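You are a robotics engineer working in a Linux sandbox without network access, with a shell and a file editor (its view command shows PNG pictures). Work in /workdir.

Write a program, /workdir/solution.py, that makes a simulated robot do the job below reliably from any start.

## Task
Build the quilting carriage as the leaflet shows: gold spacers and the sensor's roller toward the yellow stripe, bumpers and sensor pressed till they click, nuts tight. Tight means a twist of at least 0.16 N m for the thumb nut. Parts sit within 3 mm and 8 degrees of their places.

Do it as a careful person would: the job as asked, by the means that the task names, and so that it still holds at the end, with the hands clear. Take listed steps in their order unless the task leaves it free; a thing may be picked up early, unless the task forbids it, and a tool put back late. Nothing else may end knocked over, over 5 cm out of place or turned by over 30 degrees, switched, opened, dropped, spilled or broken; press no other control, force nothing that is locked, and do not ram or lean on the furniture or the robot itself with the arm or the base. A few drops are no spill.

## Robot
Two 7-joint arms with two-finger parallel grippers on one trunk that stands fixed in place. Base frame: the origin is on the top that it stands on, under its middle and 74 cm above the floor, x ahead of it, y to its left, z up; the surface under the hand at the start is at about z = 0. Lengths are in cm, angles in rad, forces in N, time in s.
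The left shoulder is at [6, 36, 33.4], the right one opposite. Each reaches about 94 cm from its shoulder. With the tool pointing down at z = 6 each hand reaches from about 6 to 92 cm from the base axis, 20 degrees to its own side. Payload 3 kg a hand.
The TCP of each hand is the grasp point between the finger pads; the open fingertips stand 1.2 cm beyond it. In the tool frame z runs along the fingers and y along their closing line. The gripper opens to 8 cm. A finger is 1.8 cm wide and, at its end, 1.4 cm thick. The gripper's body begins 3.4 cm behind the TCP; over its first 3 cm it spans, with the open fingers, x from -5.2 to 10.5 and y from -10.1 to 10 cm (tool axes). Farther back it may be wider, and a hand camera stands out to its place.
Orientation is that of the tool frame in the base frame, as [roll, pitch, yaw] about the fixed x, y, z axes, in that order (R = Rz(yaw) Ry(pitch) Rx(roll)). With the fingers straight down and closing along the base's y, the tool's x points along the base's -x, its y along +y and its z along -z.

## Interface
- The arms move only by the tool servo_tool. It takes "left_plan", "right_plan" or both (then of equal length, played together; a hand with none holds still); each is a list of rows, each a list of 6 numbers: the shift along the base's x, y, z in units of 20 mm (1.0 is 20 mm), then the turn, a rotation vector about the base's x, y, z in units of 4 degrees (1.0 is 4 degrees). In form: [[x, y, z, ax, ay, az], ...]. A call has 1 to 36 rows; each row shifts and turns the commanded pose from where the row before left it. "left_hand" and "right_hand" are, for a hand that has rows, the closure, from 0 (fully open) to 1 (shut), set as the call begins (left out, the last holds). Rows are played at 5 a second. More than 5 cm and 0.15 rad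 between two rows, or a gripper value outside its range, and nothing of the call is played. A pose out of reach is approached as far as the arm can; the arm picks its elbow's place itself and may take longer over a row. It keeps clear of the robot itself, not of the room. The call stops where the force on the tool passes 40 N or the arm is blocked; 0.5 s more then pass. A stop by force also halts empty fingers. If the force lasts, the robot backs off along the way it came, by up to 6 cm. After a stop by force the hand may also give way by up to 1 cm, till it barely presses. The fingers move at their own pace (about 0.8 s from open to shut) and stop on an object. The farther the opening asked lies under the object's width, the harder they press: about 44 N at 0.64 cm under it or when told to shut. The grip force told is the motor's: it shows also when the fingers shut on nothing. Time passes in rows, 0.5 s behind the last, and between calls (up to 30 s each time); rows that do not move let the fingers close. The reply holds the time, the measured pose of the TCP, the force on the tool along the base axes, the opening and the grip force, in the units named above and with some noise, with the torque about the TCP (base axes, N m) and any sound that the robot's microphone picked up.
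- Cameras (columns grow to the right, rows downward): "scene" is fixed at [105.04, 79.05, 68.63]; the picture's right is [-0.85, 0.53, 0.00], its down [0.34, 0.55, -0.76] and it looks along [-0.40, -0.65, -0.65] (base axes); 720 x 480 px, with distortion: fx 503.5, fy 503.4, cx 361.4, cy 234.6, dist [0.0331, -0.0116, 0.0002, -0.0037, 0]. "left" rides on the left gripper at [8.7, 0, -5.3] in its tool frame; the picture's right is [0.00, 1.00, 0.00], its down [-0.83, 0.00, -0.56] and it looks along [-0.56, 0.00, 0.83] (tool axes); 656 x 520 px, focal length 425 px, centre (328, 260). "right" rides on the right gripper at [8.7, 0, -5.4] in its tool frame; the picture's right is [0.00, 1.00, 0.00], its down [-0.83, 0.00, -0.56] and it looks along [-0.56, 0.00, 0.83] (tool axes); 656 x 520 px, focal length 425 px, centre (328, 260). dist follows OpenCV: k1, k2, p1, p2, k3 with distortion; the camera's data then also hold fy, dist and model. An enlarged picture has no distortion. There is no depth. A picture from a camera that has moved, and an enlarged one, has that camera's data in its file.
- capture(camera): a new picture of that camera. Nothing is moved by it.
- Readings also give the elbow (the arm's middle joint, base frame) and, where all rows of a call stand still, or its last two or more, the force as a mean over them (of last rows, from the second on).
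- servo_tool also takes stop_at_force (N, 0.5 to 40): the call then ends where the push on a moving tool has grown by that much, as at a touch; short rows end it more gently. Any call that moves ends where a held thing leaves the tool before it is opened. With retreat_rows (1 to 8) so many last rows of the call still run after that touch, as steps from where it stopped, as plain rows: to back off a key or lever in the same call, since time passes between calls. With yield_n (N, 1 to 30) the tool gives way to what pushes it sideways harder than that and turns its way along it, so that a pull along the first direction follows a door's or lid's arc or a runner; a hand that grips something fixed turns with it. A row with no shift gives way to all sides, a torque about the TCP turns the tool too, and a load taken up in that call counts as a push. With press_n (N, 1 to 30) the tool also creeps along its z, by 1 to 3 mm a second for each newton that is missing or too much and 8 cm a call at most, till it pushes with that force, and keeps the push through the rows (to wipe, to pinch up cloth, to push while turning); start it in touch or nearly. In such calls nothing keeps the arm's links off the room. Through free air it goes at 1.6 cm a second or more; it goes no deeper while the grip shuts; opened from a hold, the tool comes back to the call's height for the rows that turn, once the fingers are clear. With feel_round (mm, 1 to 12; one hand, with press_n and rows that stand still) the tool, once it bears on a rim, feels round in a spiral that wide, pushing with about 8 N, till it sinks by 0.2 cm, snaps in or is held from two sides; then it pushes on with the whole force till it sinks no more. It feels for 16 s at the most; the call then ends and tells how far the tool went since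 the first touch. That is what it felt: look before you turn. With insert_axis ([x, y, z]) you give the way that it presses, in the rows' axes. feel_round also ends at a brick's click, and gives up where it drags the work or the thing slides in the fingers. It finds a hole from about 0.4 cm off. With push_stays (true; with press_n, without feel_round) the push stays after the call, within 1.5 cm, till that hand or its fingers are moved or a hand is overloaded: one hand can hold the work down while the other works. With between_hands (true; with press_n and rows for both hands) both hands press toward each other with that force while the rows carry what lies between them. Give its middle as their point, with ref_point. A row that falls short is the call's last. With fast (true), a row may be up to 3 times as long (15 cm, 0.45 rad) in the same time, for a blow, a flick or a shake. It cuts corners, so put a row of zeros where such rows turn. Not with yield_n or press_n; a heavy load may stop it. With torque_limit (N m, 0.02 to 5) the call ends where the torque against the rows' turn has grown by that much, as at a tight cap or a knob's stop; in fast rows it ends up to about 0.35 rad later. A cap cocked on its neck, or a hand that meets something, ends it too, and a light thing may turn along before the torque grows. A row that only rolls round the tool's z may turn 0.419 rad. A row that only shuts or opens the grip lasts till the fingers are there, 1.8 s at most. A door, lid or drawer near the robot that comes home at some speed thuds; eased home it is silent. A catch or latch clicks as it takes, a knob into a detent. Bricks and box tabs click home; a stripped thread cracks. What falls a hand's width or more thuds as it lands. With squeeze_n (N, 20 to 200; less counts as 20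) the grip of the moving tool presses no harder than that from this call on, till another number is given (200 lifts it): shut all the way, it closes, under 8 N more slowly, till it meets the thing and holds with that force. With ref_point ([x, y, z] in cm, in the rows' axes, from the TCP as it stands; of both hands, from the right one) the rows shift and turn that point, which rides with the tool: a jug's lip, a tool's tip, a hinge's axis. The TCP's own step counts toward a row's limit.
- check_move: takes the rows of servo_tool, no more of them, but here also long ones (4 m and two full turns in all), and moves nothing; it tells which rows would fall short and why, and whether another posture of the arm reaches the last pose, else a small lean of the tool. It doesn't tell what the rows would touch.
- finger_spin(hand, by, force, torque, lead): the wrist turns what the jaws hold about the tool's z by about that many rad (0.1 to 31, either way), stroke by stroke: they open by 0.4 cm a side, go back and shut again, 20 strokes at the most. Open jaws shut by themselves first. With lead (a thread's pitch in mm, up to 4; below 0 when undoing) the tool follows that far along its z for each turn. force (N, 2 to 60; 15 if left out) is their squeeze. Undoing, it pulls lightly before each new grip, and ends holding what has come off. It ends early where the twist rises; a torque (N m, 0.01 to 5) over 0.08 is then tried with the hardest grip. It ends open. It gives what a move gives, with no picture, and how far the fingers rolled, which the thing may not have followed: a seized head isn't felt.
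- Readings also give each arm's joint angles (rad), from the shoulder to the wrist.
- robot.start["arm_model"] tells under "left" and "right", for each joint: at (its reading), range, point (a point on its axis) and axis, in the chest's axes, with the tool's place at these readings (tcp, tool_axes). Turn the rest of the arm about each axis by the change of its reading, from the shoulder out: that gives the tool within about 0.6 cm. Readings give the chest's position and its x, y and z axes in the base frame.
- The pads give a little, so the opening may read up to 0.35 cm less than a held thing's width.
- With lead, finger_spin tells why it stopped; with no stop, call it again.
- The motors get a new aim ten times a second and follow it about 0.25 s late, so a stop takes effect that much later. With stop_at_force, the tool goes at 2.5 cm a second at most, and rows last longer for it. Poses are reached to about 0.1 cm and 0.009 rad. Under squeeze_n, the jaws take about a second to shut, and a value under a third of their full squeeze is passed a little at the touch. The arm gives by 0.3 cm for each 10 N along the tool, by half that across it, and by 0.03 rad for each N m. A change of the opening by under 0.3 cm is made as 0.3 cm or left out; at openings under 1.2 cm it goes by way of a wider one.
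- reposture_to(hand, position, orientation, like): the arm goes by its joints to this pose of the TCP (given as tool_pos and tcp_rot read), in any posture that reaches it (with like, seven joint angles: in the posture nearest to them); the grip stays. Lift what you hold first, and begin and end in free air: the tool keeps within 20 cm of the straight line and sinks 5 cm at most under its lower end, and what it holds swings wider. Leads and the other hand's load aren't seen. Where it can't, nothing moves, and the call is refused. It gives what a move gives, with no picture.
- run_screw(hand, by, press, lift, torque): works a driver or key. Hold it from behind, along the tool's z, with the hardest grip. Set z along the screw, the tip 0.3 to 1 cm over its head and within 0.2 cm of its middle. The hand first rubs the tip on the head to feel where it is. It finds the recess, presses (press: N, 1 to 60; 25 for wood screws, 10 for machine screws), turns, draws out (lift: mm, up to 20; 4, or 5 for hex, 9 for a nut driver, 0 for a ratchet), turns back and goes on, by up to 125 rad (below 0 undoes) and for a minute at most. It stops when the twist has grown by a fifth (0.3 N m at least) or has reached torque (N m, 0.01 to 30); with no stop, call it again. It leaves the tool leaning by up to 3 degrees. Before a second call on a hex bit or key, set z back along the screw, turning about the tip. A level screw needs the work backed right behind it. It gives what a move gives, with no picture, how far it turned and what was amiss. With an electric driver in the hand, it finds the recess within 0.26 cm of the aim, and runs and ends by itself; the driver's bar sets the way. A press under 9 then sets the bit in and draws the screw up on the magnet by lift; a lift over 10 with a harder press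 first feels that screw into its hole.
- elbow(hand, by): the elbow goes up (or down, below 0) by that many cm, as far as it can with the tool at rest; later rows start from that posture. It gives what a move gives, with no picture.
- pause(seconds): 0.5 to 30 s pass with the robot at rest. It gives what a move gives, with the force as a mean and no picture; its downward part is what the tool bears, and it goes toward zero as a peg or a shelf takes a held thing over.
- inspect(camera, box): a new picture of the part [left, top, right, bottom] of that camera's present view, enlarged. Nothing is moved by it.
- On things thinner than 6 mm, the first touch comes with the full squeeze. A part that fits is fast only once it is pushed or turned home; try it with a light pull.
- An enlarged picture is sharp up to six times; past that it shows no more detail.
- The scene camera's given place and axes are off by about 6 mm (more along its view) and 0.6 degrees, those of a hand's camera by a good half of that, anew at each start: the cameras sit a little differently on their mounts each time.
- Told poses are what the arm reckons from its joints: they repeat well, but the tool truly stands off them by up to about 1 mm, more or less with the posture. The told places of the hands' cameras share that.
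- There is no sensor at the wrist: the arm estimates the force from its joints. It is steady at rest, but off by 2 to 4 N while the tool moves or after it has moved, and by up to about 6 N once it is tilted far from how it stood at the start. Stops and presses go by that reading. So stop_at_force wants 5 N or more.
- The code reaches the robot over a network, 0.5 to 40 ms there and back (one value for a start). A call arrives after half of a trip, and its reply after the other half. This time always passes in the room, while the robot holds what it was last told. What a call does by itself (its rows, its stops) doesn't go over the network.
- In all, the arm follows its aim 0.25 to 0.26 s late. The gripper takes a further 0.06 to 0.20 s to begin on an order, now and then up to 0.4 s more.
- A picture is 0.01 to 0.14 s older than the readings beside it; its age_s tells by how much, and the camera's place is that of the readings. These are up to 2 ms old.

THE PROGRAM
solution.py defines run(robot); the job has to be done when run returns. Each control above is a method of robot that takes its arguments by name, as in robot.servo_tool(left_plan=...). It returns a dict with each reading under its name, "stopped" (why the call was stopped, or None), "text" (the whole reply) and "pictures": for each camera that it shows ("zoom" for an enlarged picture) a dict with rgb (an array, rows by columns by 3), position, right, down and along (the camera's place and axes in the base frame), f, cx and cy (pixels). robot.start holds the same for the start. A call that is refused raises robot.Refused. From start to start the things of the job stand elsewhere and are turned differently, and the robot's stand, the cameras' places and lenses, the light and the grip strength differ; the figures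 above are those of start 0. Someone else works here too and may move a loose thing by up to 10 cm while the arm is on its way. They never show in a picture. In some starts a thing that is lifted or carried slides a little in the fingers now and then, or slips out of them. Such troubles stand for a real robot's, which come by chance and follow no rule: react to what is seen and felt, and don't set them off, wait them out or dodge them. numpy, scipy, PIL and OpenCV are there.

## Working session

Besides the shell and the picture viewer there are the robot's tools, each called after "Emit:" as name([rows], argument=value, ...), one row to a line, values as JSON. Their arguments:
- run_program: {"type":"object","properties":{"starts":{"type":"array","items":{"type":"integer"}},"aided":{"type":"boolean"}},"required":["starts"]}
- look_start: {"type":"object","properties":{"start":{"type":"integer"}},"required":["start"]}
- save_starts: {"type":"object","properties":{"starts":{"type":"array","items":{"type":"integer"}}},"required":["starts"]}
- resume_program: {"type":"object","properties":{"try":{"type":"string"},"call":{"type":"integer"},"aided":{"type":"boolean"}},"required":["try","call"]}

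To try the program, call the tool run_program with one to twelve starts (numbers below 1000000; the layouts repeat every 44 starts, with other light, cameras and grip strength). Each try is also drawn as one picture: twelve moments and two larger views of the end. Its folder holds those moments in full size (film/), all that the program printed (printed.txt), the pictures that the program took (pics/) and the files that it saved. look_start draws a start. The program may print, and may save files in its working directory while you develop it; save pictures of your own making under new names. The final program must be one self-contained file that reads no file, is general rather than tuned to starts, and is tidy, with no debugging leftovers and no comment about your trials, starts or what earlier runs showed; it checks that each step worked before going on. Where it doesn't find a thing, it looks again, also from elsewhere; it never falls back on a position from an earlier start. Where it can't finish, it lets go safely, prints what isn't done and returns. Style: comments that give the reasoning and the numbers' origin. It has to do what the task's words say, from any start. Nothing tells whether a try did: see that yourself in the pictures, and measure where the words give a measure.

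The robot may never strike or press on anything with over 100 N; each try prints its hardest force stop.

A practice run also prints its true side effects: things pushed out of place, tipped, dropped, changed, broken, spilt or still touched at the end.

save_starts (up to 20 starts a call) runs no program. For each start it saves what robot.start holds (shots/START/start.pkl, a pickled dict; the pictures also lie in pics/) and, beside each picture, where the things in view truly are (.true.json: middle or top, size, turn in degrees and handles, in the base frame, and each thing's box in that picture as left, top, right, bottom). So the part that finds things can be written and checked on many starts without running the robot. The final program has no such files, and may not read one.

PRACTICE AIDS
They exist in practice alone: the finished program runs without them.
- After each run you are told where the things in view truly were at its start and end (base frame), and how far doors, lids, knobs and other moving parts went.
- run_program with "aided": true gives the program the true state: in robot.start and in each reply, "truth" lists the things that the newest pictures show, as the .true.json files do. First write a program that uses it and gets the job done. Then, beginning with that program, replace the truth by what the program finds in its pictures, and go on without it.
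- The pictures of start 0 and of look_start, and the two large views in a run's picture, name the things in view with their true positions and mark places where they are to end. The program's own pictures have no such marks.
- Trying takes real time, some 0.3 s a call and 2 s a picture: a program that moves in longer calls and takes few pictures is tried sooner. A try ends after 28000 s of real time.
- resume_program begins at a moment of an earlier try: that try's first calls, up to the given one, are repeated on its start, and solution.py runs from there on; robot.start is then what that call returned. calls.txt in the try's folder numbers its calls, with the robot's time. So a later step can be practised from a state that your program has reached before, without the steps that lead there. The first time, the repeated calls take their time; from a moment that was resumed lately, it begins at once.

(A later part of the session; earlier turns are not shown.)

```bash
cd /workdir && cat src/a_head.py src/a_log.py src/e_arm.py src/f_world.py
```

```text
"""Builds the quilting carriage in the leaflet's order: sensor, bumpers, spacers, wheels, washers, nuts.

Parts are found by colour in pictures from the hand cameras, and located by fitting their known
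outlines to the edges in enlarged pictures. Every grasp and every fit is checked by sight or feel.
Lengths are in cm, angles in degrees unless a name says otherwise, forces in N.
"""
import itertools

import cv2
import numpy as np
from scipy.optimize import least_squares
from scipy.spatial.transform import Rotation

UP = np.array([0.0, 0.0, 1.0])


def unit(v):
    return v / np.maximum(np.linalg.norm(v, axis=-1, keepdims=True), 1e-12)


def spin(vector):
    """Rotation matrix of a rotation vector in rad."""
    return cv2.Rodrigues(np.asarray(vector, float))[0]


def turn_z(degrees):
    return spin(np.radians(degrees) * UP)


def heading(degrees):
    return np.array([np.cos(np.radians(degrees)), np.sin(np.radians(degrees)), 0.0])


def bearing(v):
    return np.degrees(np.arctan2(v[1], v[0]))


def wrap(degrees):
    return (degrees + 180) % 360 - 180


def angle_between(a, b):
    return np.degrees(np.arccos(np.clip(unit(a) @ unit(b), -1, 1)))


def flat_distance(a, b):
    return np.hypot(a[0] - b[0], a[1] - b[1])


class Pose:
    """A rigid placement: position p and rotation matrix R."""

    def __init__(self, p=(0, 0, 0), R=None):
        self.p = np.array(p, float)
        self.R = np.eye(3) if R is None else np.array(R, float)

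    def __call__(self, points):
        return np.asarray(points, float) @ self.R.T + self.p

    def __matmul__(self, other):
        return Pose(self(other.p), self.R @ other.R)

    def local(self, points):
        return (np.asarray(points, float) - self.p) @ self.R

    def inverse(self):
        return Pose(-self.p @ self.R, self.R.T)

    def shifted(self, by):
        return Pose(self.p + by, self.R)

    @property
    def axis(self):
        return self.R[:, 2]

    @property
    def yaw(self):
        return bearing(self.R[:, 0])

    @property
    def tilt(self):
        return angle_between(self.axis, UP)


import time
T0=time.time(); np.set_printoptions(suppress=True,precision=2,linewidth=200)
def log(*a):
    with open("log.txt", "a") as f:
        print(*a, file=f)
N=[0]
def show(v,items,name):
    im=v.rgb.copy()
    for shape,pose in items:
        e=shape.outline(pose.local(v.camera.p)); P=pose(e[:,:3]); P=P[v.shows(P)]
        for u in v.project(P): cv2.circle(im,tuple((u*4).astype(int)),4,(0,255,255),-1,shift=2)
    N[0]+=1; cv2.imwrite(f'v{N[0]:03d}_{name}.jpg',im[...,::-1]); log(f'    [v{N[0]:03d}]')
def short(r):
    skip=('right_','chest','left_','right j','left j','time_s')
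    return [l for l in r['text'].split('\n') if not l.startswith(skip)],[k for k in r if not k.startswith(('left','right','chest','text','pictures','time'))]


# ---------------------------------------------------------------- the arms

CAMERA_AT = np.array([8.7, 0, -5.3])         # the hand camera in the tool frame
CAMERA_LOOKS = np.array([-0.562, 0, 0.827])
TIP = 1.3                                    # the fingertips touch down this far beyond the TCP
FULL_GAP = 8.0


class Trouble(Exception):
    """A step went wrong in a way that looking again and trying anew may mend."""


class Missing(Trouble):
    """A thing is not where it was believed to be."""


class Stance:
    """A tool pose with the closing line level.

    At yaw 0 the camera is on the robot's side of the hand and looks ahead. `lean` tips the hand
    about the closing line; above 0 it lifts the camera.
    """

    def __init__(self, p, yaw, lean=0.0):
        self.p, self.yaw, self.lean = np.array(p, float), float(yaw), float(lean)
        self.R = turn_z(yaw) @ spin([0, np.radians(lean), 0]) @ np.diag([-1.0, 1, -1])

    @property
    def pose(self):
        return Pose(self.p, self.R)

    def shifted(self, by):
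        return Stance(self.p + by, self.yaw, self.lean)

    def at_height(self, z):
        return Stance([self.p[0], self.p[1], z], self.yaw, self.lean)

    def toward(self, other, share):
        return Stance(self.p + share * (other.p - self.p), self.yaw + share * (other.yaw - self.yaw),
                      self.lean + share * (other.lean - self.lean))

    @staticmethod
    def placing(in_tool, point, yaw, lean=0.0):
        """The stance that brings a point of the tool frame to a point of the world."""
        return Stance(point - Stance(point, yaw, lean).R @ in_tool, yaw, lean)


def steps_along(stances, shift=3.0, turn=7.0):
    """Cuts a path into steps; the defaults stay under a row's limits of 5 cm and 0.15 rad."""
    steps = []
    for a, b in zip(stances, stances[1:]):
        need = max(np.linalg.norm(b.p - a.p) / shift, np.hypot(b.yaw - a.yaw, b.lean - a.lean) / turn)
        n = int(np.ceil(need - 1e-6))
        steps += [a.toward(b, (k + 1) / n) for k in range(n)]
    return steps


def rows_through(poses):
    """servo_tool rows (20 mm and 4 degrees a unit) from each pose to the next."""
    return [[*map(float, (b.p - a.p) / 2), *map(float, Rotation.from_matrix(b.R @ a.R.T).as_rotvec(degrees=True) / 4)]
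            for a, b in zip(poses, poses[1:])]


class Arm:
    def __init__(self, robot, side):
        self.robot, self.side = robot, side
        self.sign = 1 if side == "left" else -1
        self.shoulder = np.array(robot.start["chest position"]) + robot.start["arm_model"][side]["point"][0]
        self.correction = Pose()     # from the camera's told pose to its true one
        self.bias = np.zeros(3)      # from the told position to the true one
        self.read(robot.start)
        self.aim = self.stance = None    # where the next rows start from, and the stance last asked for
        self.take_stock()
        self.wide = robot.start["pictures"].get(side) or robot.capture(camera=side)["pictures"][side]
        self.mount = self.pose.inverse() @ View(self.wide).told
        self.mat = None              # the mat's colour in this camera, for close pictures that show none of it
        self.opening = self.gap
        self.parked = self.holding = False
        self.sounds = ""             # heard since this was last cleared

    def read(self, reply):
        self.reply = reply
        turned = Rotation.from_euler("xyz", reply[self.side + "_tcp_rot"]).as_matrix()
        self.pose = Pose(reply[self.side + "_tool_pos"] + self.bias, turned)
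        self.gap = reply[self.side + "_finger_gap"]
        self.joints, self.elbow = reply[self.side + "_joint angles"], reply[self.side + "_elbow"]

    def middle_yaw(self, p):
        """The yaw in the middle of the last joint's range: 45 degrees inward of the arm."""
        return bearing(p - self.shoulder) - 45 * self.sign

    def unwound(self, p, yaw):
        """The same yaw, as the last joint gets there."""
        return self.middle_yaw(p) + wrap(yaw - self.middle_yaw(p))

    def wrist(self, stance):
        """The wrist's centre: 20.7 cm up the tool and 8.8 cm off its axis (arm_model), toward the shoulder."""
        z = stance.R[:, 2]
        on_axis = stance.p - 20.7 * z
        back = self.shoulder - on_axis
        return on_axis + 8.8 * unit(back - (back @ z) * z)

    def links(self, stance):
        """Points from the wrist to the elbow (the fifth) and up the upper arm; the links are 39.3 and 32.7 cm long."""
        wrist = self.wrist(stance)
        span = np.linalg.norm(self.shoulder - wrist)
        back = (self.shoulder - wrist) / span
        cosine = np.clip((39.3 ** 2 + span ** 2 - 32.7 ** 2) / (2 * 39.3 * span), -1, 1)
        elbow = wrist + 39.3 * (cosine * back + np.sqrt(1 - cosine ** 2) * unit(UP - back[2] * back))
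        return np.vstack([np.linspace(wrist, elbow, 5), np.linspace(elbow, self.shoulder, 5)[1:-1]])

    @property
    def sag(self):
        """How far the elbow is under the top of its circle, where `links` takes it to be."""
        return self.links(self.stance)[4, 2] - self.elbow[2]

    def lift_elbow(self):
        self.read(self.robot.elbow(hand=self.side, by=float(self.sag)))
        self.aim = self.pose
        log("ELBOW", self.side, self.sag, self.joints)

    def reposture(self, stance):
        """Goes to a stance by the joints, with the third and fifth at 0, which puts the elbow on top. Tells if it could."""
        out = np.radians(bearing(stance.p - self.shoulder))
        like = np.array([-self.sign * out, 0.1, 0, 2.0, 0, 1.1, self.sign * (np.radians(stance.yaw) - out)])
        try:
            self.read(self.robot.reposture_to(hand=self.side, position=(stance.p - self.bias).tolist(), like=like.tolist(),
                                              orientation=Rotation.from_matrix(stance.R).as_euler("xyz").tolist()))
        except self.robot.Refused:
            return False
        self.take_stock()
        log("UNWIND", self.side, self.sag, self.joints, self.reply["time_s"])
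        return True

    def slack(self, stance):
        """How far (cm) a stance is from the ends of the arm's reach; 10 degrees of the last joint count as 1 cm."""
        stretch = np.linalg.norm(self.wrist(stance) - self.shoulder)    # the links fold from 20 to 71.9 cm
        twist = stance.yaw - self.middle_yaw(stance.p)                  # the joint turns 164 degrees either way
        swing = bearing(stance.p - self.shoulder)                       # from behind its foot the arm finds no way back
        # check_move keeps the hand's axis about 12 cm from its own foot, 20 from the other and 13 from the mast.
        keep_off = min(flat_distance(point, centre) - radius for point in (stance.p, stance.pose(-20 * UP))
                       for centre, radius in ((self.shoulder, 12), (self.shoulder * [1, -1, 1], 20), ((0, 0), 13)))
        return min(71.0 - stretch, stretch - 21.0, (152 - abs(twist)) / 10, (125 - abs(swing)) / 10, keep_off)

    def can_follow(self, stances):
        """Asks the robot whether the arm gets through these stances from where it is."""
        steps = steps_along([self.stance] + stances, shift=15, turn=45)
        if not steps:
            return True
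        try:
            reply = self.robot.check_move(**{self.side + "_plan": rows_through([self.aim] + [s.pose for s in steps])})
        except self.robot.Refused:
            return False
        return "would fall short" not in reply["text"]

    def play(self, poses, opening=None, **options):
        """One servo_tool call through these poses."""
        if opening is not None:
            self.opening, self.holding = opening, False
            options[self.side + "_hand"] = float(np.clip(1 - opening / FULL_GAP, 0, 1))
        self.parked = False
        rows = rows_through([self.aim] + poses)
        self.read(self.robot.servo_tool(**{self.side + "_plan": rows}, **options))
        self.aim = poses[-1]
        self.sounds += str(self.reply.get("heard", ""))
        log("  ", self.side[0], len(rows), {k: v for k, v in options.items() if "hand" not in k} or "", self.pose.p.round(2), "miss", (self.pose.p - self.aim.p).round(2), "gap", self.gap, "q3", round(self.joints[2], 1), "sag", round(self.links(Stance(self.pose.p, bearing(self.pose.R[:, 1]) - 90, np.degrees(np.arcsin(-self.pose.axis @ heading(bearing(self.pose.R[:, 1]) - 90)))))[4, 2] - self.elbow[2]), (self.reply["stopped"] or "")[:75], self.reply.get("heard", ""))
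        if self.holding and (self.gap < 0.8 or "left the tool" in (self.reply["stopped"] or "")):    # no part is that thin
            self.holding = False
            self.take_stock()
            raise Missing("a part slipped out of the fingers")

    def take_stock(self):
        """Takes the measured pose for the commanded one, after a call that ended where the robot chose."""
        yaw = bearing(self.pose.R[:, 1]) - 90
        lean = np.degrees(np.arcsin(-self.pose.axis @ heading(yaw)))
        self.aim, self.stance = self.pose, Stance(self.pose.p, self.unwound(self.pose.p, yaw), lean)

    def move(self, stances, opening=None, shift=3.0, turn=7.0):
        """Goes through free air. Rows are relative, so each move starts from the measured pose."""
        steps, second_try = steps_along([self.stance] + stances, shift, turn) + stances[-1:], False
        while steps:
            batch, steps = steps[:36], steps[36:]
            self.play([s.pose for s in batch], opening)
            short = np.linalg.norm(self.pose.p - self.aim.p)
            self.aim, self.stance = self.pose, batch[-1]
            if self.reply["stopped"] or short > 0.5:
                self.take_stock()
                if self.reply["stopped"] or second_try or short > 2.5:
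                    raise Trouble(f"the {self.side} arm fell short: {self.reply['stopped'] or 'out of reach'}")
                steps, second_try = steps_along([self.stance, batch[-1]], shift, turn) + steps, True

    def approach(self, goal, heights):
        """Comes down over a stance in stages.

        The joints stick by about 1 mm, on the side that they came from. While they keep turning
        the same way that lag stays the same, and each stage takes out what the last one left.
        """
        for height in heights:
            self.move([goal.shifted(height * UP)], shift=1.2)

    def feel(self, goal, force=6.0, step=0.4):
        """Goes straight to a stance but stops at a touch; short steps touch gently. Tells whether it touched."""
        start = self.stance
        steps = steps_along([start, goal], max(step, np.linalg.norm(goal.p - start.p) / 35))
        self.play([s.pose for s in steps] + [goal.pose], stop_at_force=force)
        self.stance = goal
        if self.reply["stopped"]:
            self.take_stock()
            self.stance = Stance(self.pose.p, goal.yaw, goal.lean)
        return bool(self.reply["stopped"])

    def set_fingers(self, opening):
        """A row that only works the fingers lasts till they are there."""
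        self.play([self.aim], opening)

    def lift_off(self, opening):
        self.set_fingers(opening)
        self.move([self.stance.shifted(1.5 * UP)], shift=0.5)
        self.move([self.stance.shifted(3.5 * UP)])

    def spin(self, by, torque):
        """Turns a nut down its thread by so many rad. Gives how far the fingers went and whether it bore the torque."""
        self.read(self.robot.finger_spin(hand=self.side, by=by, lead=10 * PITCH, torque=torque))
        self.take_stock()
        log("spin", by, torque, self.pose.p, round(self.stance.yaw), self.gap, self.reply["fingers rolled"], self.reply["strokes"], self.reply["stopped"], self.reply["time_s"], round(time.time() - T0))
        return self.reply["fingers rolled"], "torque asked for" in self.reply["text"]

    def look(self, point=None, half=None):
        """A picture; with a point, enlarged to `half` cm round it."""
        if point is None:
            picture = self.robot.capture(camera=self.side)["pictures"][self.side]
        else:
            wide = self.wide
            size = np.array(wide["rgb"].shape[1::-1], float)
            c = (self.pose @ self.mount).local(point)
            middle = np.array([wide["cx"], wide["cy"]]) + wide["f"] * c[:2] / c[2]
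            box = size * np.clip(2 * half * wide["f"] / c[2] / size[1], 1 / 6, 0.95)    # sharp up to six times
            corner = np.clip(middle - box / 2, 0, size - box)
            picture = self.robot.inspect(camera=self.side, box=[int(v) for v in (*corner, *(corner + box))])["pictures"]["zoom"]
        return View({**picture, "position": picture["position"] + self.bias}, self.correction, self.pose, self.gap,
                    None if point is None else self.mat)


# ---------------------------------------------------------------- what is on the table

def box_points(x, y, z, step):
    """Points on a box's faces, no more than `step` apart."""
    axes = [np.linspace(a, b, int(np.ceil((b - a) / step)) + 1) for a, b in (x, y, z)]
    grid = np.stack(np.meshgrid(*axes, indexing="ij"), -1).reshape(-1, 3)
    return grid[((grid == grid.min(0)) | (grid == grid.max(0))).any(1)]


# A finger is 1.8 cm wide, 1.4 cm thick at the end and thicker farther back.
FINGER = np.vstack([box_points((-0.9, 0.9), (0, 1.4), (-1.0, TIP - 0.03), 0.6),
                    box_points((-1.1, 1.1), (0.7, 2.6), (-3.4, -1.6), 1.1)])


def finger_points(gap):
    """Both fingers in the tool frame."""
    finger = FINGER + [0, gap / 2, 0]
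    return np.vstack([finger, finger * [1, -1, 1]])


# The hand's underside, found by leaning it and lowering it till it touched: body, back, camera, wrist.
HAND_POINTS = np.vstack([box_points((-3.2, 3.2), (-10.2, 10.2), (-3.4, -3.4), 1.3),
                         box_points((-5.3, -5.3), (-10.2, 10.2), (-9, -4.4), 1.6),
                         box_points((3.2, 3.2), (-10.2, 10.2), (-9, -5), 2.1),
                         box_points((4.6, 9.8), (-4, 4), (-5.0, -5.0), 1.35),
                         box_points((10.6, 10.6), (-4, 4), (-9, -6), 1.6),
                         np.c_[regular(5.6, 12), np.full(12, -12)], np.c_[regular(5.6, 12), np.full(12, -18)]])
LINK_RADII = np.array([6.5, 6.5, 7, 8, 9, 8, 7.5, 7])    # round Arm.links; the elbow is the thickest

# The leaflet is an A3 sheet that leans back at 60 degrees; its frame lies in the middle of its lower edge.
LEAFLET_HALF, LEAFLET_TOP, LEAFLET_DEPTH, LEAFLET_FOOT = 21.0, 26.0, 15.0, 19.0
LEAFLET_FACE = np.array([np.sin(np.pi / 3), 0, np.cos(np.pi / 3)])


class Slab:
    """A board or the plate."""

    def __init__(self, pose, half, top):
        self.pose, self.half, self.top = pose, np.array(half), top

    def outside(self, points):
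        """How far points lie outside its outline; below 0 inside."""
        over = np.abs((np.asarray(points)[..., :2] - self.pose.p[:2]) @ self.pose.R[:2, :2]) - self.half
        return np.linalg.norm(np.maximum(over, 0), axis=-1) + np.minimum(over.max(-1), 0)


class Part:
    """A loose part: first only a spot of its colour, later a measured pose."""

    def __init__(self, kind, pose, score=1.0, doubtful=False, located=False):
        self.kind, self.pose, self.score = kind, pose, score
        self.doubtful, self.located = doubtful, located

    @property
    def level(self):
        return self.located and self.pose.tilt < 4

    def posts(self):
        """Upright cylinders (x, y, radius, top) that cover it."""
        kind, pose = self.kind, self.pose
        if not self.located:
            return [[*pose.p[:2], kind.radius + 0.3, pose.p[2] + kind.above + 0.6]]
        hull = pose(kind.shape.hull)
        if kind is SENSOR:
            return [[*pose(at)[:2], r, hull[:, 2].max()] for at, r in (([0, -1, 0], 1.9), ([0, 1, 0], 1.9), ([2.6, 0, 0], 1.1))]
        return [[*pose.p[:2], np.linalg.norm(hull[:, :2] - pose.p[:2], axis=1).max(), hull[:, 2].max()]]


class World:
    def __init__(self, plate):
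        self.plate = Slab(plate, PLATE_HALF, PLATE_TOP)
        self.boards = []                            # the holder board and the tray
        self.leaflet = plate @ Pose([-15, 0, 0])    # nearer than it can stand, till it has been seen
        self.parts = []                             # loose ones
        self.fitted = []                            # those on the plate
        self.bumps = []                             # posts for unknown things that the fingers have met
        self.chart = self.bare = self.cloth = None  # maps of the open mat and of the quilt

    @property
    def slabs(self):
        return self.boards + [self.plate]

    def on_plate(self, xy, z):
        return self.plate.pose([*xy, z])

    def move_plate(self, pose):
        for part in self.fitted:
            part.pose = pose @ self.plate.pose.inverse() @ part.pose
        self.plate.pose = pose

    def floors_near(self, point, reach, kind):
        """The levels that the lowest point of a part within `reach` of a point may rest on."""
        outside = [(slab.outside(point), slab.top) for slab in self.slabs]
        levels = {top for distance, top in outside if distance < reach}
        if all(distance > -reach for distance, _ in outside):
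            levels.add(0.0)
        if kind is WASHER and any(flat_distance(point, peg) < reach for peg in self.pegs()):
            levels.add(PEG_TOP)
        for at in STUDS:
            stud = self.on_plate(at, 0)
            if flat_distance(point, stud) < reach:    # on what is stacked there, or as a nut on the stud's tip
                levels |= {max([PLATE_TOP] + [part.pose.p[2] + part.kind.above for part in self.fitted if flat_distance(part.pose.p, stud) < 1])}
                levels |= {STUD_TOP - NUT_START} if kind is NUT else set()
        if kind.shoulder < kind.below:    # its stem or pegs may stand in holes
            levels |= {top + kind.shoulder - kind.below for top in levels if top >= PLATE_TOP}
        return sorted(levels)

    def stripe(self):
        """The corners of the plate's yellow stripe and 2.5 mm round it, in short pieces."""
        x0, x1, y0, y1 = STRIPE
        return [self.plate.pose(np.c_[rectangle(x0 - 0.25, x1 + 0.25, y - 0.25, y + 2.25), [PLATE_TOP] * 4]) for y in np.linspace(y0, y1 - 2, 12)]

    def pegs(self):
        return [self.boards[0].pose([*at, PEG_TOP]) for at in PEGS] if self.boards else []

    def posts(self, ignore=()):
        studs = [[*self.on_plate(at, 0)[:2], 0.45, STUD_TOP] for at in STUDS]
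        pegs = [[*peg[:2], 0.65, PEG_TOP + 0.3] for peg in self.pegs() if all(flat_distance(peg, part.pose.p) > 1 for part in ignore)]
        parts = [part for part in self.parts + self.fitted if part not in ignore and not part.doubtful]
        return np.array(studs + pegs + self.bumps + [post for part in parts for post in part.posts()])

    def leaflet_sheet(self):
        """The corners of the leaflet's sheet, in tiles."""
        slope = np.array([-LEAFLET_DEPTH, 0, LEAFLET_TOP])
        return [self.leaflet([(a + i) / 4 * slope + [0, (b + j) / 3 * LEAFLET_HALF, 0] for i in (0, 1) for j in (0, 1)])
                for a in range(4) for b in range(-3, 3)]

    def leaflet_room(self, points):
        q = self.leaflet.local(points)
        return np.maximum.reduce([q @ LEAFLET_FACE, np.abs(q[..., 1]) - LEAFLET_HALF,
                                  q[..., 2] - LEAFLET_TOP, -LEAFLET_FOOT - q[..., 0]])

    def room(self, points, posts, side=0.15):
        """The least room that points (..., n, 3) have over or beside the things on the table.

        Things count as solid down to the table, so room here means room all the way up too.
        `side` is the doubt about where their sides are.
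        """
        z = points[..., 2]
        room = self.leaflet_room(points) - 0.8
        for slab in self.slabs:
            room = np.minimum(room, np.maximum(slab.outside(points) - side, z - slab.top))
        low, high = points.reshape(-1, 3).min(0), points.reshape(-1, 3).max(0)
        for x, y, r, top in posts:
            if top > low[2] - 2 and low[0] - r - 2 < x < high[0] + r + 2 and low[1] - r - 2 < y < high[1] + r + 2:
                beside = np.hypot(points[..., 0] - x, points[..., 1] - y) - r - side
                room = np.minimum(room, np.maximum(beside, z - top - 0.1))
        return room.min(-1)

    def hand_room(self, arm, stance, posts):
        """The room round the hand's body, the camera and the arm."""
        hand, links = stance.pose(HAND_POINTS), arm.links(stance)
        if self.cloth is not None:
            cells = np.clip(self.chart.cell(hand), 0, np.array(self.cloth.shape) - 1)
            hand[:, 2] -= 1.0 * self.cloth[cells[:, 0], cells[:, 1]]    # the quilt is under 1 cm thick
        return min(self.room(hand, posts, side=0.7), hand[:, 2].min(),
                   (self.leaflet_room(links) - LINK_RADII).min(), links[0, 2] - LINK_RADII[0] - 3)

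    def route(self, arm, goal, carried=()):
        """Stances that take the hand to a goal: up, across and down, as low as is clear. None if there are none."""
        start, posts = arm.stance, self.posts(ignore=carried)
        fingers = np.vstack([finger_points(arm.gap), box_points((-2.4, 2.4), (-2.4, 2.4), (0, 2.3), 1.2)[:None if carried else 0]])

        def margin(stance):
            """The room beyond what travel wants: 1 cm round the hand and 0.5 cm round the fingers."""
            return min(arm.slack(stance) + 0.3, self.hand_room(arm, stance, posts) - min(1.0, stance.p[2] / 10),
                       self.room(stance.pose(fingers), posts) - 0.5)

        # At 9 cm a held part clears the finished stacks, which are 5.8 cm high.
        near = flat_distance(start.p, goal.p) < 3 and np.hypot(goal.yaw - start.yaw, goal.lean - start.lean) < 25
        for height in (0, 9, 14, 20, 28, 36)[0 if near else 1:]:
            a, b = start.at_height(max(start.p[2], height)), goal.at_height(max(goal.p[2], height))
            if arm.slack(b) < -0.3:
                break
            # Beside the leaflet the ends of the way are tight at any height; the rest need not be roomier than they.
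            needed = max(-0.9, min(0, margin(a) - 0.05, margin(b) - 0.05)) if height > 9 else 0
            middle = a.toward(b, 0.5)
            out, ahead = unit((middle.p - arm.shoulder) * [1, 1, 0]), 10 * self.leaflet.R[:, 0]
            for way in ([], [middle.shifted(14 * out)], [middle.shifted(-8 * out)],
                        [a.shifted(ahead)], [b.shifted(ahead)], [a.shifted(ahead), b.shifted(ahead)]):
                path = [a] + way + [b]
                if all(margin(step) > needed for step in steps_along(path, 2.5, 15)[:-1]) and arm.can_follow(path + [goal]):
                    return path + [goal]
        return None
```

```bash
cd /workdir && cat src/i_plan.py src/h_locate.py
```

```text
# ---------------------------------------------------------------- planning grips and places

LEANS = (-33, -25, -15, 0, 15, 30, 42, 51)    # beyond these the camera or the hand's back meets the table
OVER_FLOOR = 0.16          # under the fingertips; the arm's height is good to about 1 mm
DEEPEST = 1.0              # a part's middle may lie this far beyond the TCP and still be on the pads
FLAT_DEPTH = TIP + 0.05    # a washer that lies flat is planned for from here; the fingertips then feel for the floor
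SETTLES = 20               # let go within this of level, a part falls level; the first to topple is a nut, at about 35
# How far beyond the TCP a level part is held: the fingertips must clear what it is to be seated on.
DEPTHS = {SENSOR: 0.62, BUMPER: 0.58, GOLD: 0.86, ROUND: 0.86, WHEEL: 0.66, WASHER: 0.9, NUT: 0.6}
STEM_TIP = np.array([0, 0, -BUMPER.below])


class Grip:
    """A way to hold a part: the stance, the opening to come down with, and the part's pose in the tool frame.

    A rough grip is not square to the part, which turns as the fingers close. It serves to get a part into the open.
    """

    def __init__(self, arm, part, stance, width, opening, room, rough):
        self.arm, self.part, self.stance = arm, part, stance
        self.width, self.opening, self.room, self.rough = width, opening, room, rough
        self.origin = part.pose
        self.held = stance.pose.inverse() @ part.pose

    def pitch(self, lean=0.0):
        """How far the part's axis tips toward the heading when the hand leans by `lean`."""
        axis = Stance(UP, 0, lean).R @ self.held.axis
        pitch = np.degrees(np.arctan2(axis[0], axis[2]))
        return wrap(2 * pitch) / 2 if self.part.kind.two_sided else pitch

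    def tilt(self, lean=0.0):
        tilt = Pose(R=Stance(UP, 0, lean).R @ self.held.R).tilt
        return min(tilt, 180 - tilt) if self.part.kind.two_sided else tilt


class Landing:
    """Where a held part is to be let go: the stance, the part's pose once it has settled, and perhaps a hole."""

    def __init__(self, stance, rest, hole=None):
        self.stance, self.rest, self.hole = stance, rest, hole


class Slot:
    """A place for a part: its seat on the plate, and the stud's tip or the holes by which it is sighted."""

    def __init__(self, kind, at, seat):
        self.kind, self.at, self.seat = kind, at, seat
        self.on_stud = kind not in (SENSOR, BUMPER)
        self.entry = STUD_TOP if self.on_stud else PLATE_TOP
        self.mark = {SENSOR: holes_shape(0.34, SENSOR_HOLES), BUMPER: holes_shape(0.44), WASHER: STACK, NUT: STACK}.get(kind, STUD)

    def pose(self, world):
        return world.plate.pose @ Pose([*self.at, self.seat + self.kind.shoulder])

    def __str__(self):
        return f"{self.kind.name} at ({self.at[0]:g}, {self.at[1]:g}) on the plate"


def leaflet_order():
    """The leaflet's steps. Each seat is the top of the part below: 1.2, 1.6 and 0.3 cm thick."""
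    slots = [Slot(SENSOR, (0, 0), PLATE_TOP)] + [Slot(BUMPER, at, PLATE_TOP) for at in BUMPER_HOLES]
    slots += [Slot(GOLD if at[0] > 0 else ROUND, at, PLATE_TOP) for at in STUDS]
    return slots + [Slot(kind, at, seat) for kind, seat in ((WHEEL, 2.2), (WASHER, 3.8), (NUT, 4.15)) for at in STUDS]


def stance_room(world, arm, stance, gaps, posts):
    """The least room round the fingers (at each gap) and the hand; below 0 if the stance won't do."""
    if arm.slack(stance) < 0.3:
        return -1.0
    fingers = stance.pose(np.vstack([finger_points(gap) for gap in gaps]))
    room = world.room(fingers, posts, side=0.1)
    return room if room < 0 else min(room, world.hand_room(arm, stance, posts) - 0.15)


def tip_drop(lean):
    """How far the lowest corner of a finger lies under the TCP."""
    return TIP * np.cos(np.radians(lean)) + 0.9 * abs(np.sin(np.radians(lean)))


def square_lines(part):
    """(yaw, width, point between the pads) for each line along which the fingers close squarely on a part."""
    kind, pose = part.kind, part.pose
    if kind is SENSOR:    # by its ends, or by its faces if it stands on an end
        side, width = (pose.R[:, 1], kind.width) if abs(pose.R[2, 1]) < 0.5 else (pose.axis, 1.7)
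        return [(bearing(side) + turn, width, pose.p) for turn in (-90, 90)]
    if min(pose.tilt, 180 - pose.tilt) < 5:
        return [(pose.yaw + turn, kind.width, pose.p) for turn in range(0, 360, kind.period or 15)]
    yaw = bearing(pose.axis)
    # A bumper is taken high on its head, so that leaning fingers clear the board when it is stood up.
    lines = [(yaw + turn, 2 * kind.radius, pose(0.4 * UP * (kind is BUMPER))) for turn in (0, 180)]
    if abs(pose.tilt - 90) < 10:    # on its side, it can also be taken by its ends
        lines += [(yaw + turn, kind.above + kind.below, pose((kind.above - kind.below) / 2 * UP)) for turn in (90, -90)]
    return lines


def rough_lines(part):
    """The same for any direction, and also a little off the part's middle."""
    lines = []
    for yaw, aside in itertools.product(range(0, 360, 15), (0, -0.4, 0.4)):
        across = (part.kind.shape.hull @ part.pose.R.T) @ heading(yaw + 90)
        middle = part.pose.p + (across.max() + across.min()) / 2 * heading(yaw + 90) + aside * heading(yaw)
        lines.append((yaw, np.ptp(across), middle))
    return lines


def grips(world, part, arms, leans=LEANS, rough=False):
    """All grips on a part that leave room round the hand, each as deep as the things round it allow."""
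    kind, posts, found = part.kind, world.posts(ignore=[part]), []
    for arm, (yaw, width, middle), lean in itertools.product(arms, (rough_lines if rough else square_lines)(part), leans):
        # A leaning finger reaches lowest with one corner, so the part is taken toward that corner.
        aside = -0.55 * np.clip(lean / 20, -1, 1)
        for depth in sorted({DEPTHS[kind], 0.75, 0.88, DEEPEST}) + [FLAT_DEPTH] * (kind is WASHER and lean == 0):
            stance = Stance.placing(np.array([aside, 0, depth]), middle, yaw, lean)
            stance.yaw = arm.unwound(stance.p, yaw)
            if depth < DEPTHS[kind] or stance.p[2] - tip_drop(lean) < OVER_FLOOR - 0.03:
                continue
            rooms = [(stance_room(world, arm, stance, (width, width + play), posts), width + play) for play in (1.2, 0.6)]
            room, opening = rooms[0] if rooms[0][0] > min(0.15, rooms[1][0] - 0.01) else rooms[1]
            if room > 0.1:
                found.append(Grip(arm, part, stance, width, opening, room, rough))
                break
    return found


def finger_room(world, grip):
    """How far (cm, up to 1.5) the open fingers stay from other parts and from studs."""
    fingers = grip.stance.pose(finger_points(grip.opening))
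    posts = world.posts(ignore=[grip.part])
    beside = np.hypot(fingers[:, None, 0] - posts[:, 0], fingers[:, None, 1] - posts[:, 1]) - posts[:, 2]
    return min(1.5, np.maximum(beside, fingers[:, None, 2] - posts[:, 3]).min())


def effort(arm, stance):
    """A small cost for far turning, for changing arms and for the ends of the reach."""
    slack = arm.slack(stance)
    return abs(stance.yaw - arm.stance.yaw) / 400 + 0.2 * arm.parked + 0.3 * max(0, 2.5 - slack) + 0.04 * max(0, 8 - slack)


def lean_cost(lean):
    return (lean / (33 if lean < 0 else 51)) ** 4


def grip_cost(world, grip):
    """Deep, upright and central grips with room to spare are the best."""
    return effort(grip.arm, grip.stance) + lean_cost(grip.stance.lean) + 3 * (grip.held.p[2] - DEPTHS[grip.part.kind]) \
        - 0.5 * finger_room(world, grip) - 2 * min(grip.room, 0.15) + 0.4 * (grip.opening - grip.width < 1) \
        + grip.rough * (abs(grip.held.p[0]) + grip.width / 2)


def stances_over(world, grip, point, leans, yaws, in_part=(0, 0, 0)):
    """(stance, room) for each way to bring a point of the held part to a point of the world."""
    posts, arm, found = world.posts(ignore=[grip.part]), grip.arm, []
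    for yaw, lean in itertools.product(yaws, leans):
        stance = Stance.placing(grip.held(in_part), point, yaw, lean)
        stance.yaw = arm.unwound(stance.p, yaw)
        found.append((stance, stance_room(world, arm, stance, (grip.width + 0.9,), posts)))
    return [(stance, room) for stance, room in found if room > 0.08]


def release_height(grip, slot):
    """The TCP's height for letting go. The fingertips stop 1.5 mm over the seat, so a washer falls the last of the way."""
    return max(slot.seat + slot.kind.shoulder + grip.held.p[2] + 0.03, slot.seat + TIP + 0.15)


def mounting_stance(world, grip, slot):
    """The best stance for seating a held part, or None."""
    arm, seated = grip.arm, slot.pose(world)
    if slot.kind is SENSOR:
        yaws = [seated.yaw - Pose(R=Stance(UP, 0).R @ grip.held.R).yaw]
    else:
        yaws = grip.stance.yaw + np.arange(0, 360, 15)
    # Tried a little high, since the fingers do come close to the plate and to the parts below.
    raised = release_height(grip, slot) + 0.2 - (seated.p[2] + grip.held.p[2])
    options = [(stance, room) for stance, room in stances_over(world, grip, seated.p + raised * UP, (0,), yaws)
               if arm.slack(stance.at_height(10)) > 0.3]

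    def cost(option):
        stance, room = option
        twist = stance.yaw - arm.middle_yaw(stance.p)
        # A nut is to get a long first stroke, clockwise.
        return abs(stance.yaw - grip.stance.yaw) / 400 - min(room, 0.4) + (abs(twist - 70) / 100 if slot.kind is NUT else abs(twist) / 600)

    return min(options, key=cost)[0] if options else None


def mounting_plans(world, part, slot, arms):
    """Grips from straight above by which a level part goes onto the plate; they have no landing."""
    point = slot.pose(world).p
    arms = [arm for arm in arms if arm.slack(Stance(point + UP, arm.middle_yaw(point))) > 0]
    if part.level:
        for grip in sorted(grips(world, part, arms, (0,)), key=lambda grip: grip_cost(world, grip)):
            if (grip.held.p[2] < DEPTHS[part.kind] + 0.2 or part.kind is WASHER) and mounting_stance(world, grip, slot):
                yield grip, None


def hole_landing(world, grip):
    """Stands a held bumper in a spare hole of the holder board. The stem's play lets it right itself from 20 degrees."""
    options = []
    for at in HOLDER_HOLES:
        hole = world.boards[0].pose([*at, HOLDER_TOP])
        others = world.posts(ignore=[grip.part])
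        if (np.hypot(*(others[:, :2] - hole[:2]).T) - others[:, 2]).min() < 1.5:
            continue
        leans = [lean for lean in range(-38, 40, 4) if grip.tilt(lean) < 16]
        for stance, room in stances_over(world, grip, hole - 0.4 * UP, leans, range(0, 360, 15), STEM_TIP):
            cost = grip.tilt(stance.lean) / 15 - 2 * min(room, 0.6) + effort(grip.arm, stance)
            options.append((cost, len(options), Landing(stance, Pose(hole + BUMPER.shoulder * UP), hole)))
    return min(options)[2] if options else None


def standing_plans(world, part, arms):
    """Ways to stand a lying bumper up: taken with the hand leaning far one way, put in with it leaning the other."""
    leans = [lean for lean in (51, 46, 41, 30, 15) if part.pose.tilt - lean < 52]
    steep = [grip for grip in grips(world, part, arms, leans) if grip.tilt(-38) < 16 or grip.tilt(0) < 40]
    for grip in sorted(steep, key=lambda grip: grip.tilt(-33) / 15 - 2 * min(grip.room, 0.3) + effort(grip.arm, grip.stance)):
        landing = hole_landing(world, grip)
        if landing:
            yield grip, landing


def free_spots(world, part, arm, lean):
    """Flat, bare places on the mat or the tray within an arm's reach: the roomiest and handiest first, 5 cm apart."""
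    points = world.chart.points(0)[::4, ::4].reshape(-1, 3)
    on_tray = -world.boards[1].outside(points)
    on_mat = np.minimum.reduce([world.bare[::4, ::4].ravel() - 2] + [slab.outside(points) for slab in world.slabs])
    points[on_tray > 0, 2] = TRAY_TOP
    posts = world.posts(ignore=[part])
    others = (np.hypot(points[:, None, 0] - posts[:, 0], points[:, None, 1] - posts[:, 1]) - posts[:, 2]).min(1)
    radius = np.minimum.reduce([np.maximum(on_tray, on_mat), others, world.leaflet_room(points) - 4])
    merit = np.minimum(radius, 6.5) - 0.05 * flat_distance(points.T, world.plate.pose.p) - 0.02 * flat_distance(points.T, part.pose.p)
    spots = []
    for k in np.argsort(-merit):
        point = points[k]
        if radius[k] > part.kind.radius + 2 and len(spots) < 14 and all(flat_distance(point, other) > 5 for other in spots + [part.pose.p]) \
                and any(arm.slack(Stance(point + 5 * UP, arm.middle_yaw(point) + turn, lean)) > 2 for turn in (-135, -45, 45, 135)):
            spots.append(point)
    return spots


def flat_landings(world, grip, lean):
    """Ways to lay a held part in a free place with the hand at a lean."""
    kind, arm = grip.part.kind, grip.arm
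    R = Stance(UP, 0, lean).R
    height = max(kind.shape.lowest(R @ grip.held.R) + 0.05, tip_drop(lean) + OVER_FLOOR + (R @ grip.held.p)[2])
    for point in free_spots(world, grip.part, arm, lean):
        options = stances_over(world, grip, point + height * UP, (lean,), range(0, 360, 30))
        options.sort(key=lambda option: abs(option[0].yaw - grip.stance.yaw) / 400 - 3 * min(option[1], 0.3))
        # Once a round part lies level its yaw is of no account.
        for stance, _ in options[:1 if grip.tilt(lean) < SETTLES and not kind.period else None]:
            rest = stance.R @ grip.held.R
            if grip.tilt(lean) < SETTLES:
                rest = turn_z(Pose(R=rest).yaw)
            if arm.slack(stance.shifted(5 * UP)) > 0.5:
                yield Landing(stance, Pose(point + kind.shape.lowest(rest) * UP, rest))


def relaying_plans(world, part, arms, suits, rough=False):
    """Ways to lay a part in a free place, turned toward level as far as two leans of the hand allow."""
    options = []
    for grip in grips(world, part, arms, (-25, 0, 20, 40) if rough else LEANS, rough):
        cost = grip_cost(world, grip)
        for lean in [grip.stance.lean] + ([] if rough else list(range(-34, 52, 5))):
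            left = grip.tilt(lean)
            # A bumper does not stand without a hole, so it is laid on its side.
            unrest = abs(left - 90) / 15 if part.kind is BUMPER else left / 15 if left < SETTLES else 6 + left / 30
            options.append((cost + lean_cost(lean) + unrest, len(options), grip, lean))
    tried = set()
    for _, _, grip, lean in sorted(options):
        way = (grip.arm.side, round(lean / 15), round(grip.stance.yaw / 90) if part.level else round(grip.pitch(lean) / 30))
        if way not in tried and len(tried) < 12:
            tried.add(way)
            for landing in itertools.islice(flat_landings(world, grip, lean), 60):
                if rough or suits(landing.rest):
                    yield grip, landing
                    break


def plans(world, part, slot, arms):
    """(grip, landing) pairs that bring a part nearer to its slot, the best first. No slot: just out of the way."""
    def next_plans():
        if part.level:
            return mounting_plans(world, part, slot, arms)
        return standing_plans(world, part, arms if part.kind is BUMPER else [])

    def suits(rest):
        """Whether the next step could be made from there, with room to spare."""
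        actual, part.pose = part.pose, rest
        try:
            return not (part.level or part.kind is BUMPER) or any(grip.room > 0.15 for grip, _ in itertools.islice(next_plans(), 3))
        finally:
            part.pose = actual

    if slot is not None:
        yield from next_plans()
        yield from relaying_plans(world, part, arms, suits)
    yield from relaying_plans(world, part, arms, lambda rest: True)
    yield from relaying_plans(world, part, arms, None, rough=True)
# ---------------------------------------------------------------- locating a part in close pictures

class EdgeSearch:
    """Slides outlines over a picture, to get within the 3 mm from which `fit_pose` finds its way."""

    SCALE = 16    # px to the cm; attitudes 15 degrees apart move an edge by up to 2 px at this scale

    def __init__(self, view, near, reach):
        self.view, self.zoom, self.span = view, self.SCALE / view.scale(near), int(reach * self.SCALE)
        small = cv2.resize(view.smooth, None, fx=self.zoom, fy=self.zoom, interpolation=cv2.INTER_AREA)
        small = cv2.GaussianBlur(small, (0, 0), 0.5)
        dx, dy = (cv2.Sobel(small, -1, k, 1 - k) / 8 / (small.mean(2, keepdims=True) + 20) for k in (1, 0))
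        xx, xy, yy = (dx * dx).sum(2), (dx * dy).sum(2), (dy * dy).sum(2)
        strength, direction = np.clip((np.sqrt(xx + yy) - 0.03) / 0.12, 0, 1), np.arctan2(2 * xy, xx - yy) / 2
        # The edges are sorted into eight directions. What lies far outside the picture falls on the empty margin.
        self.margin = 2 * self.span + 1
        self.channels = [np.pad(cv2.GaussianBlur(strength * np.cos(direction - k * np.pi / 8) ** 8, (0, 0), 0.7), self.margin)
                         for k in range(8)]
        # A board's edge is stronger than dull steel's, so where the ground is known, a part's middle should not be on it.
        filled = np.zeros_like(strength) if view.ground is None else cv2.resize(1 - view.ground.astype(np.float32), strength.shape[::-1])
        self.filled = np.pad(cv2.GaussianBlur(filled, (0, 0), 0.4 * self.SCALE), self.margin)

    def slide(self, shape, pose):
        """The best level shift of a pose: (score, pose)."""
        view, span, size = self.view, self.span, 2 * self.span + 1
        edges = shape.outline(pose.local(view.camera.p), every=2)
        uv, middle = view.project(pose(edges[:, :3])), view.project(pose.p)
        along = view.project(pose(edges[:, :3] + 0.01 * edges[:, 3:6])) - uv
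        bins = np.round(np.arctan2(-along[:, 0], along[:, 1]) / np.pi * 8).astype(int) % 8
        cells = np.round((np.vstack([uv, middle]) + 0.5) * self.zoom - 0.5).astype(int) + self.margin - span
        cells = np.clip(cells, 0, np.array(self.filled.shape[::-1]) - size)
        terms = zip(cells, [self.channels[k] for k in bins] + [self.filled], np.r_[edges[:, 6] / edges[:, 6].sum(), 0.3])
        score = sum(weight * channel[v:v + size, u:u + size] for (u, v), channel, weight in terms)
        shift = (np.array(np.unravel_index(score.argmax(), score.shape))[::-1] - span) / self.zoom
        return score.max(), Pose(view.on_level(middle + shift, pose.p[2]), pose.R)


def best_fit(view, shape, starts, play, **options):
    """The best of the fits from several starting poses: (support, pose)."""
    fits = [fit_pose([view], shape, start, play, **options) for start in starts]
    return max(((edge_support([view], shape, fit), fit) for fit in fits), key=lambda item: item[0])


def search(view, kind, near, floor, reach):
    """For each tilt of the kind, the poses near a point whose outlines match the picture best."""
    edges, found = EdgeSearch(view, near, reach), []
    for tilt, R in kind.attitudes():
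        score, pose = edges.slide(kind.shape, Pose(view.on_level(view.project(near), floor + kind.shape.lowest(R)), R))
        found.append((score, tilt, pose))
    found.sort(key=lambda item: -item[0])
    best = []
    for score, tilt, pose in found:
        rivals = [other.axis for t, other in best if t == tilt]
        rivals += [-axis for axis in rivals if kind.two_sided]
        if score > 0.6 * found[0][0] and len(rivals) < 3 + 2 * kind.two_sided and all(angle_between(pose.axis, axis) > 25 for axis in rivals):
            best.append((tilt, pose))
    return [pose for rank, (tilt, pose) in enumerate(best) if rank < 12 or tilt == 0]


def coverage(views, shape, pose):
    """How well the silhouette covers what is not mat, wood or plate, and leaves ground round it: -1 to 1."""
    scores = []
    for view in views:
        ground, mask = view.ground, view.silhouette([pose(corners) for corners in shape.corners])
        rim = (cv2.distanceTransform(1 - mask, cv2.DIST_L2, 3) < 0.3 * view.scale(pose.p)) & (mask == 0)
        if rim.any() and mask.any():
            hollow = ground[mask > 0].mean()    # up to 0.5 for steel, which mirrors the mat
            scores.append(ground[rim].mean() - hollow if hollow < 0.75 else -1.0)
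    return np.mean(scores) if scores else 0.0


def refine(views, kind, pose, floor):
    """Fits a rough pose that rests on a floor, level if it nearly is. Gives (score, pose)."""
    view = views[-1]
    pose = Pose(view.on_level(view.project(pose.p), floor + kind.shape.lowest(pose.R)), pose.R)
    level = min(pose.tilt, 180 - pose.tilt) < 0.5
    pose = fit_pose(views, kind.shape, pose, (0.3, 0.3, 0.3, *([0.01 if level else 10] * 2), 10), floor)
    # Most parts lie level, so that attitude gets the benefit of the doubt.
    return edge_support(views, kind.shape, pose) + 0.5 * coverage(views, kind.shape, pose) + 0.04 * level, pose


def locate(views, kind, near, world, reach=1.6, earlier=None):
    """The best pose of a part near a point: (score, pose). The last view is searched, all are fitted."""
    colours = Colours(views[-1].smooth, views[-1].mat)
    views[-1].ground = colours.ground
    if world.plate.outside(near) < reach + kind.radius:
        views[-1].ground = colours.ground | colours.black | (colours.yellow & (views[-1].silhouette(world.stripe()) > 0))
    floors = world.floors_near(near, reach + kind.radius, kind)
    middle = min(floors, key=lambda floor: abs(floor + kind.below - near[2]))
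    poses = search(views[-1], kind, near, middle, reach) + ([] if earlier is None else [earlier])
    fits = [refine(views, kind, pose, floor) for pose in poses for floor in world.floors_near(pose.p, kind.radius, kind)]
    score, pose = max(fits, key=lambda fit: fit[0])
    if kind.two_sided and pose.tilt > 90:
        pose = pose @ Pose(R=np.diag([1.0, -1, -1]))
    return score, pose
```

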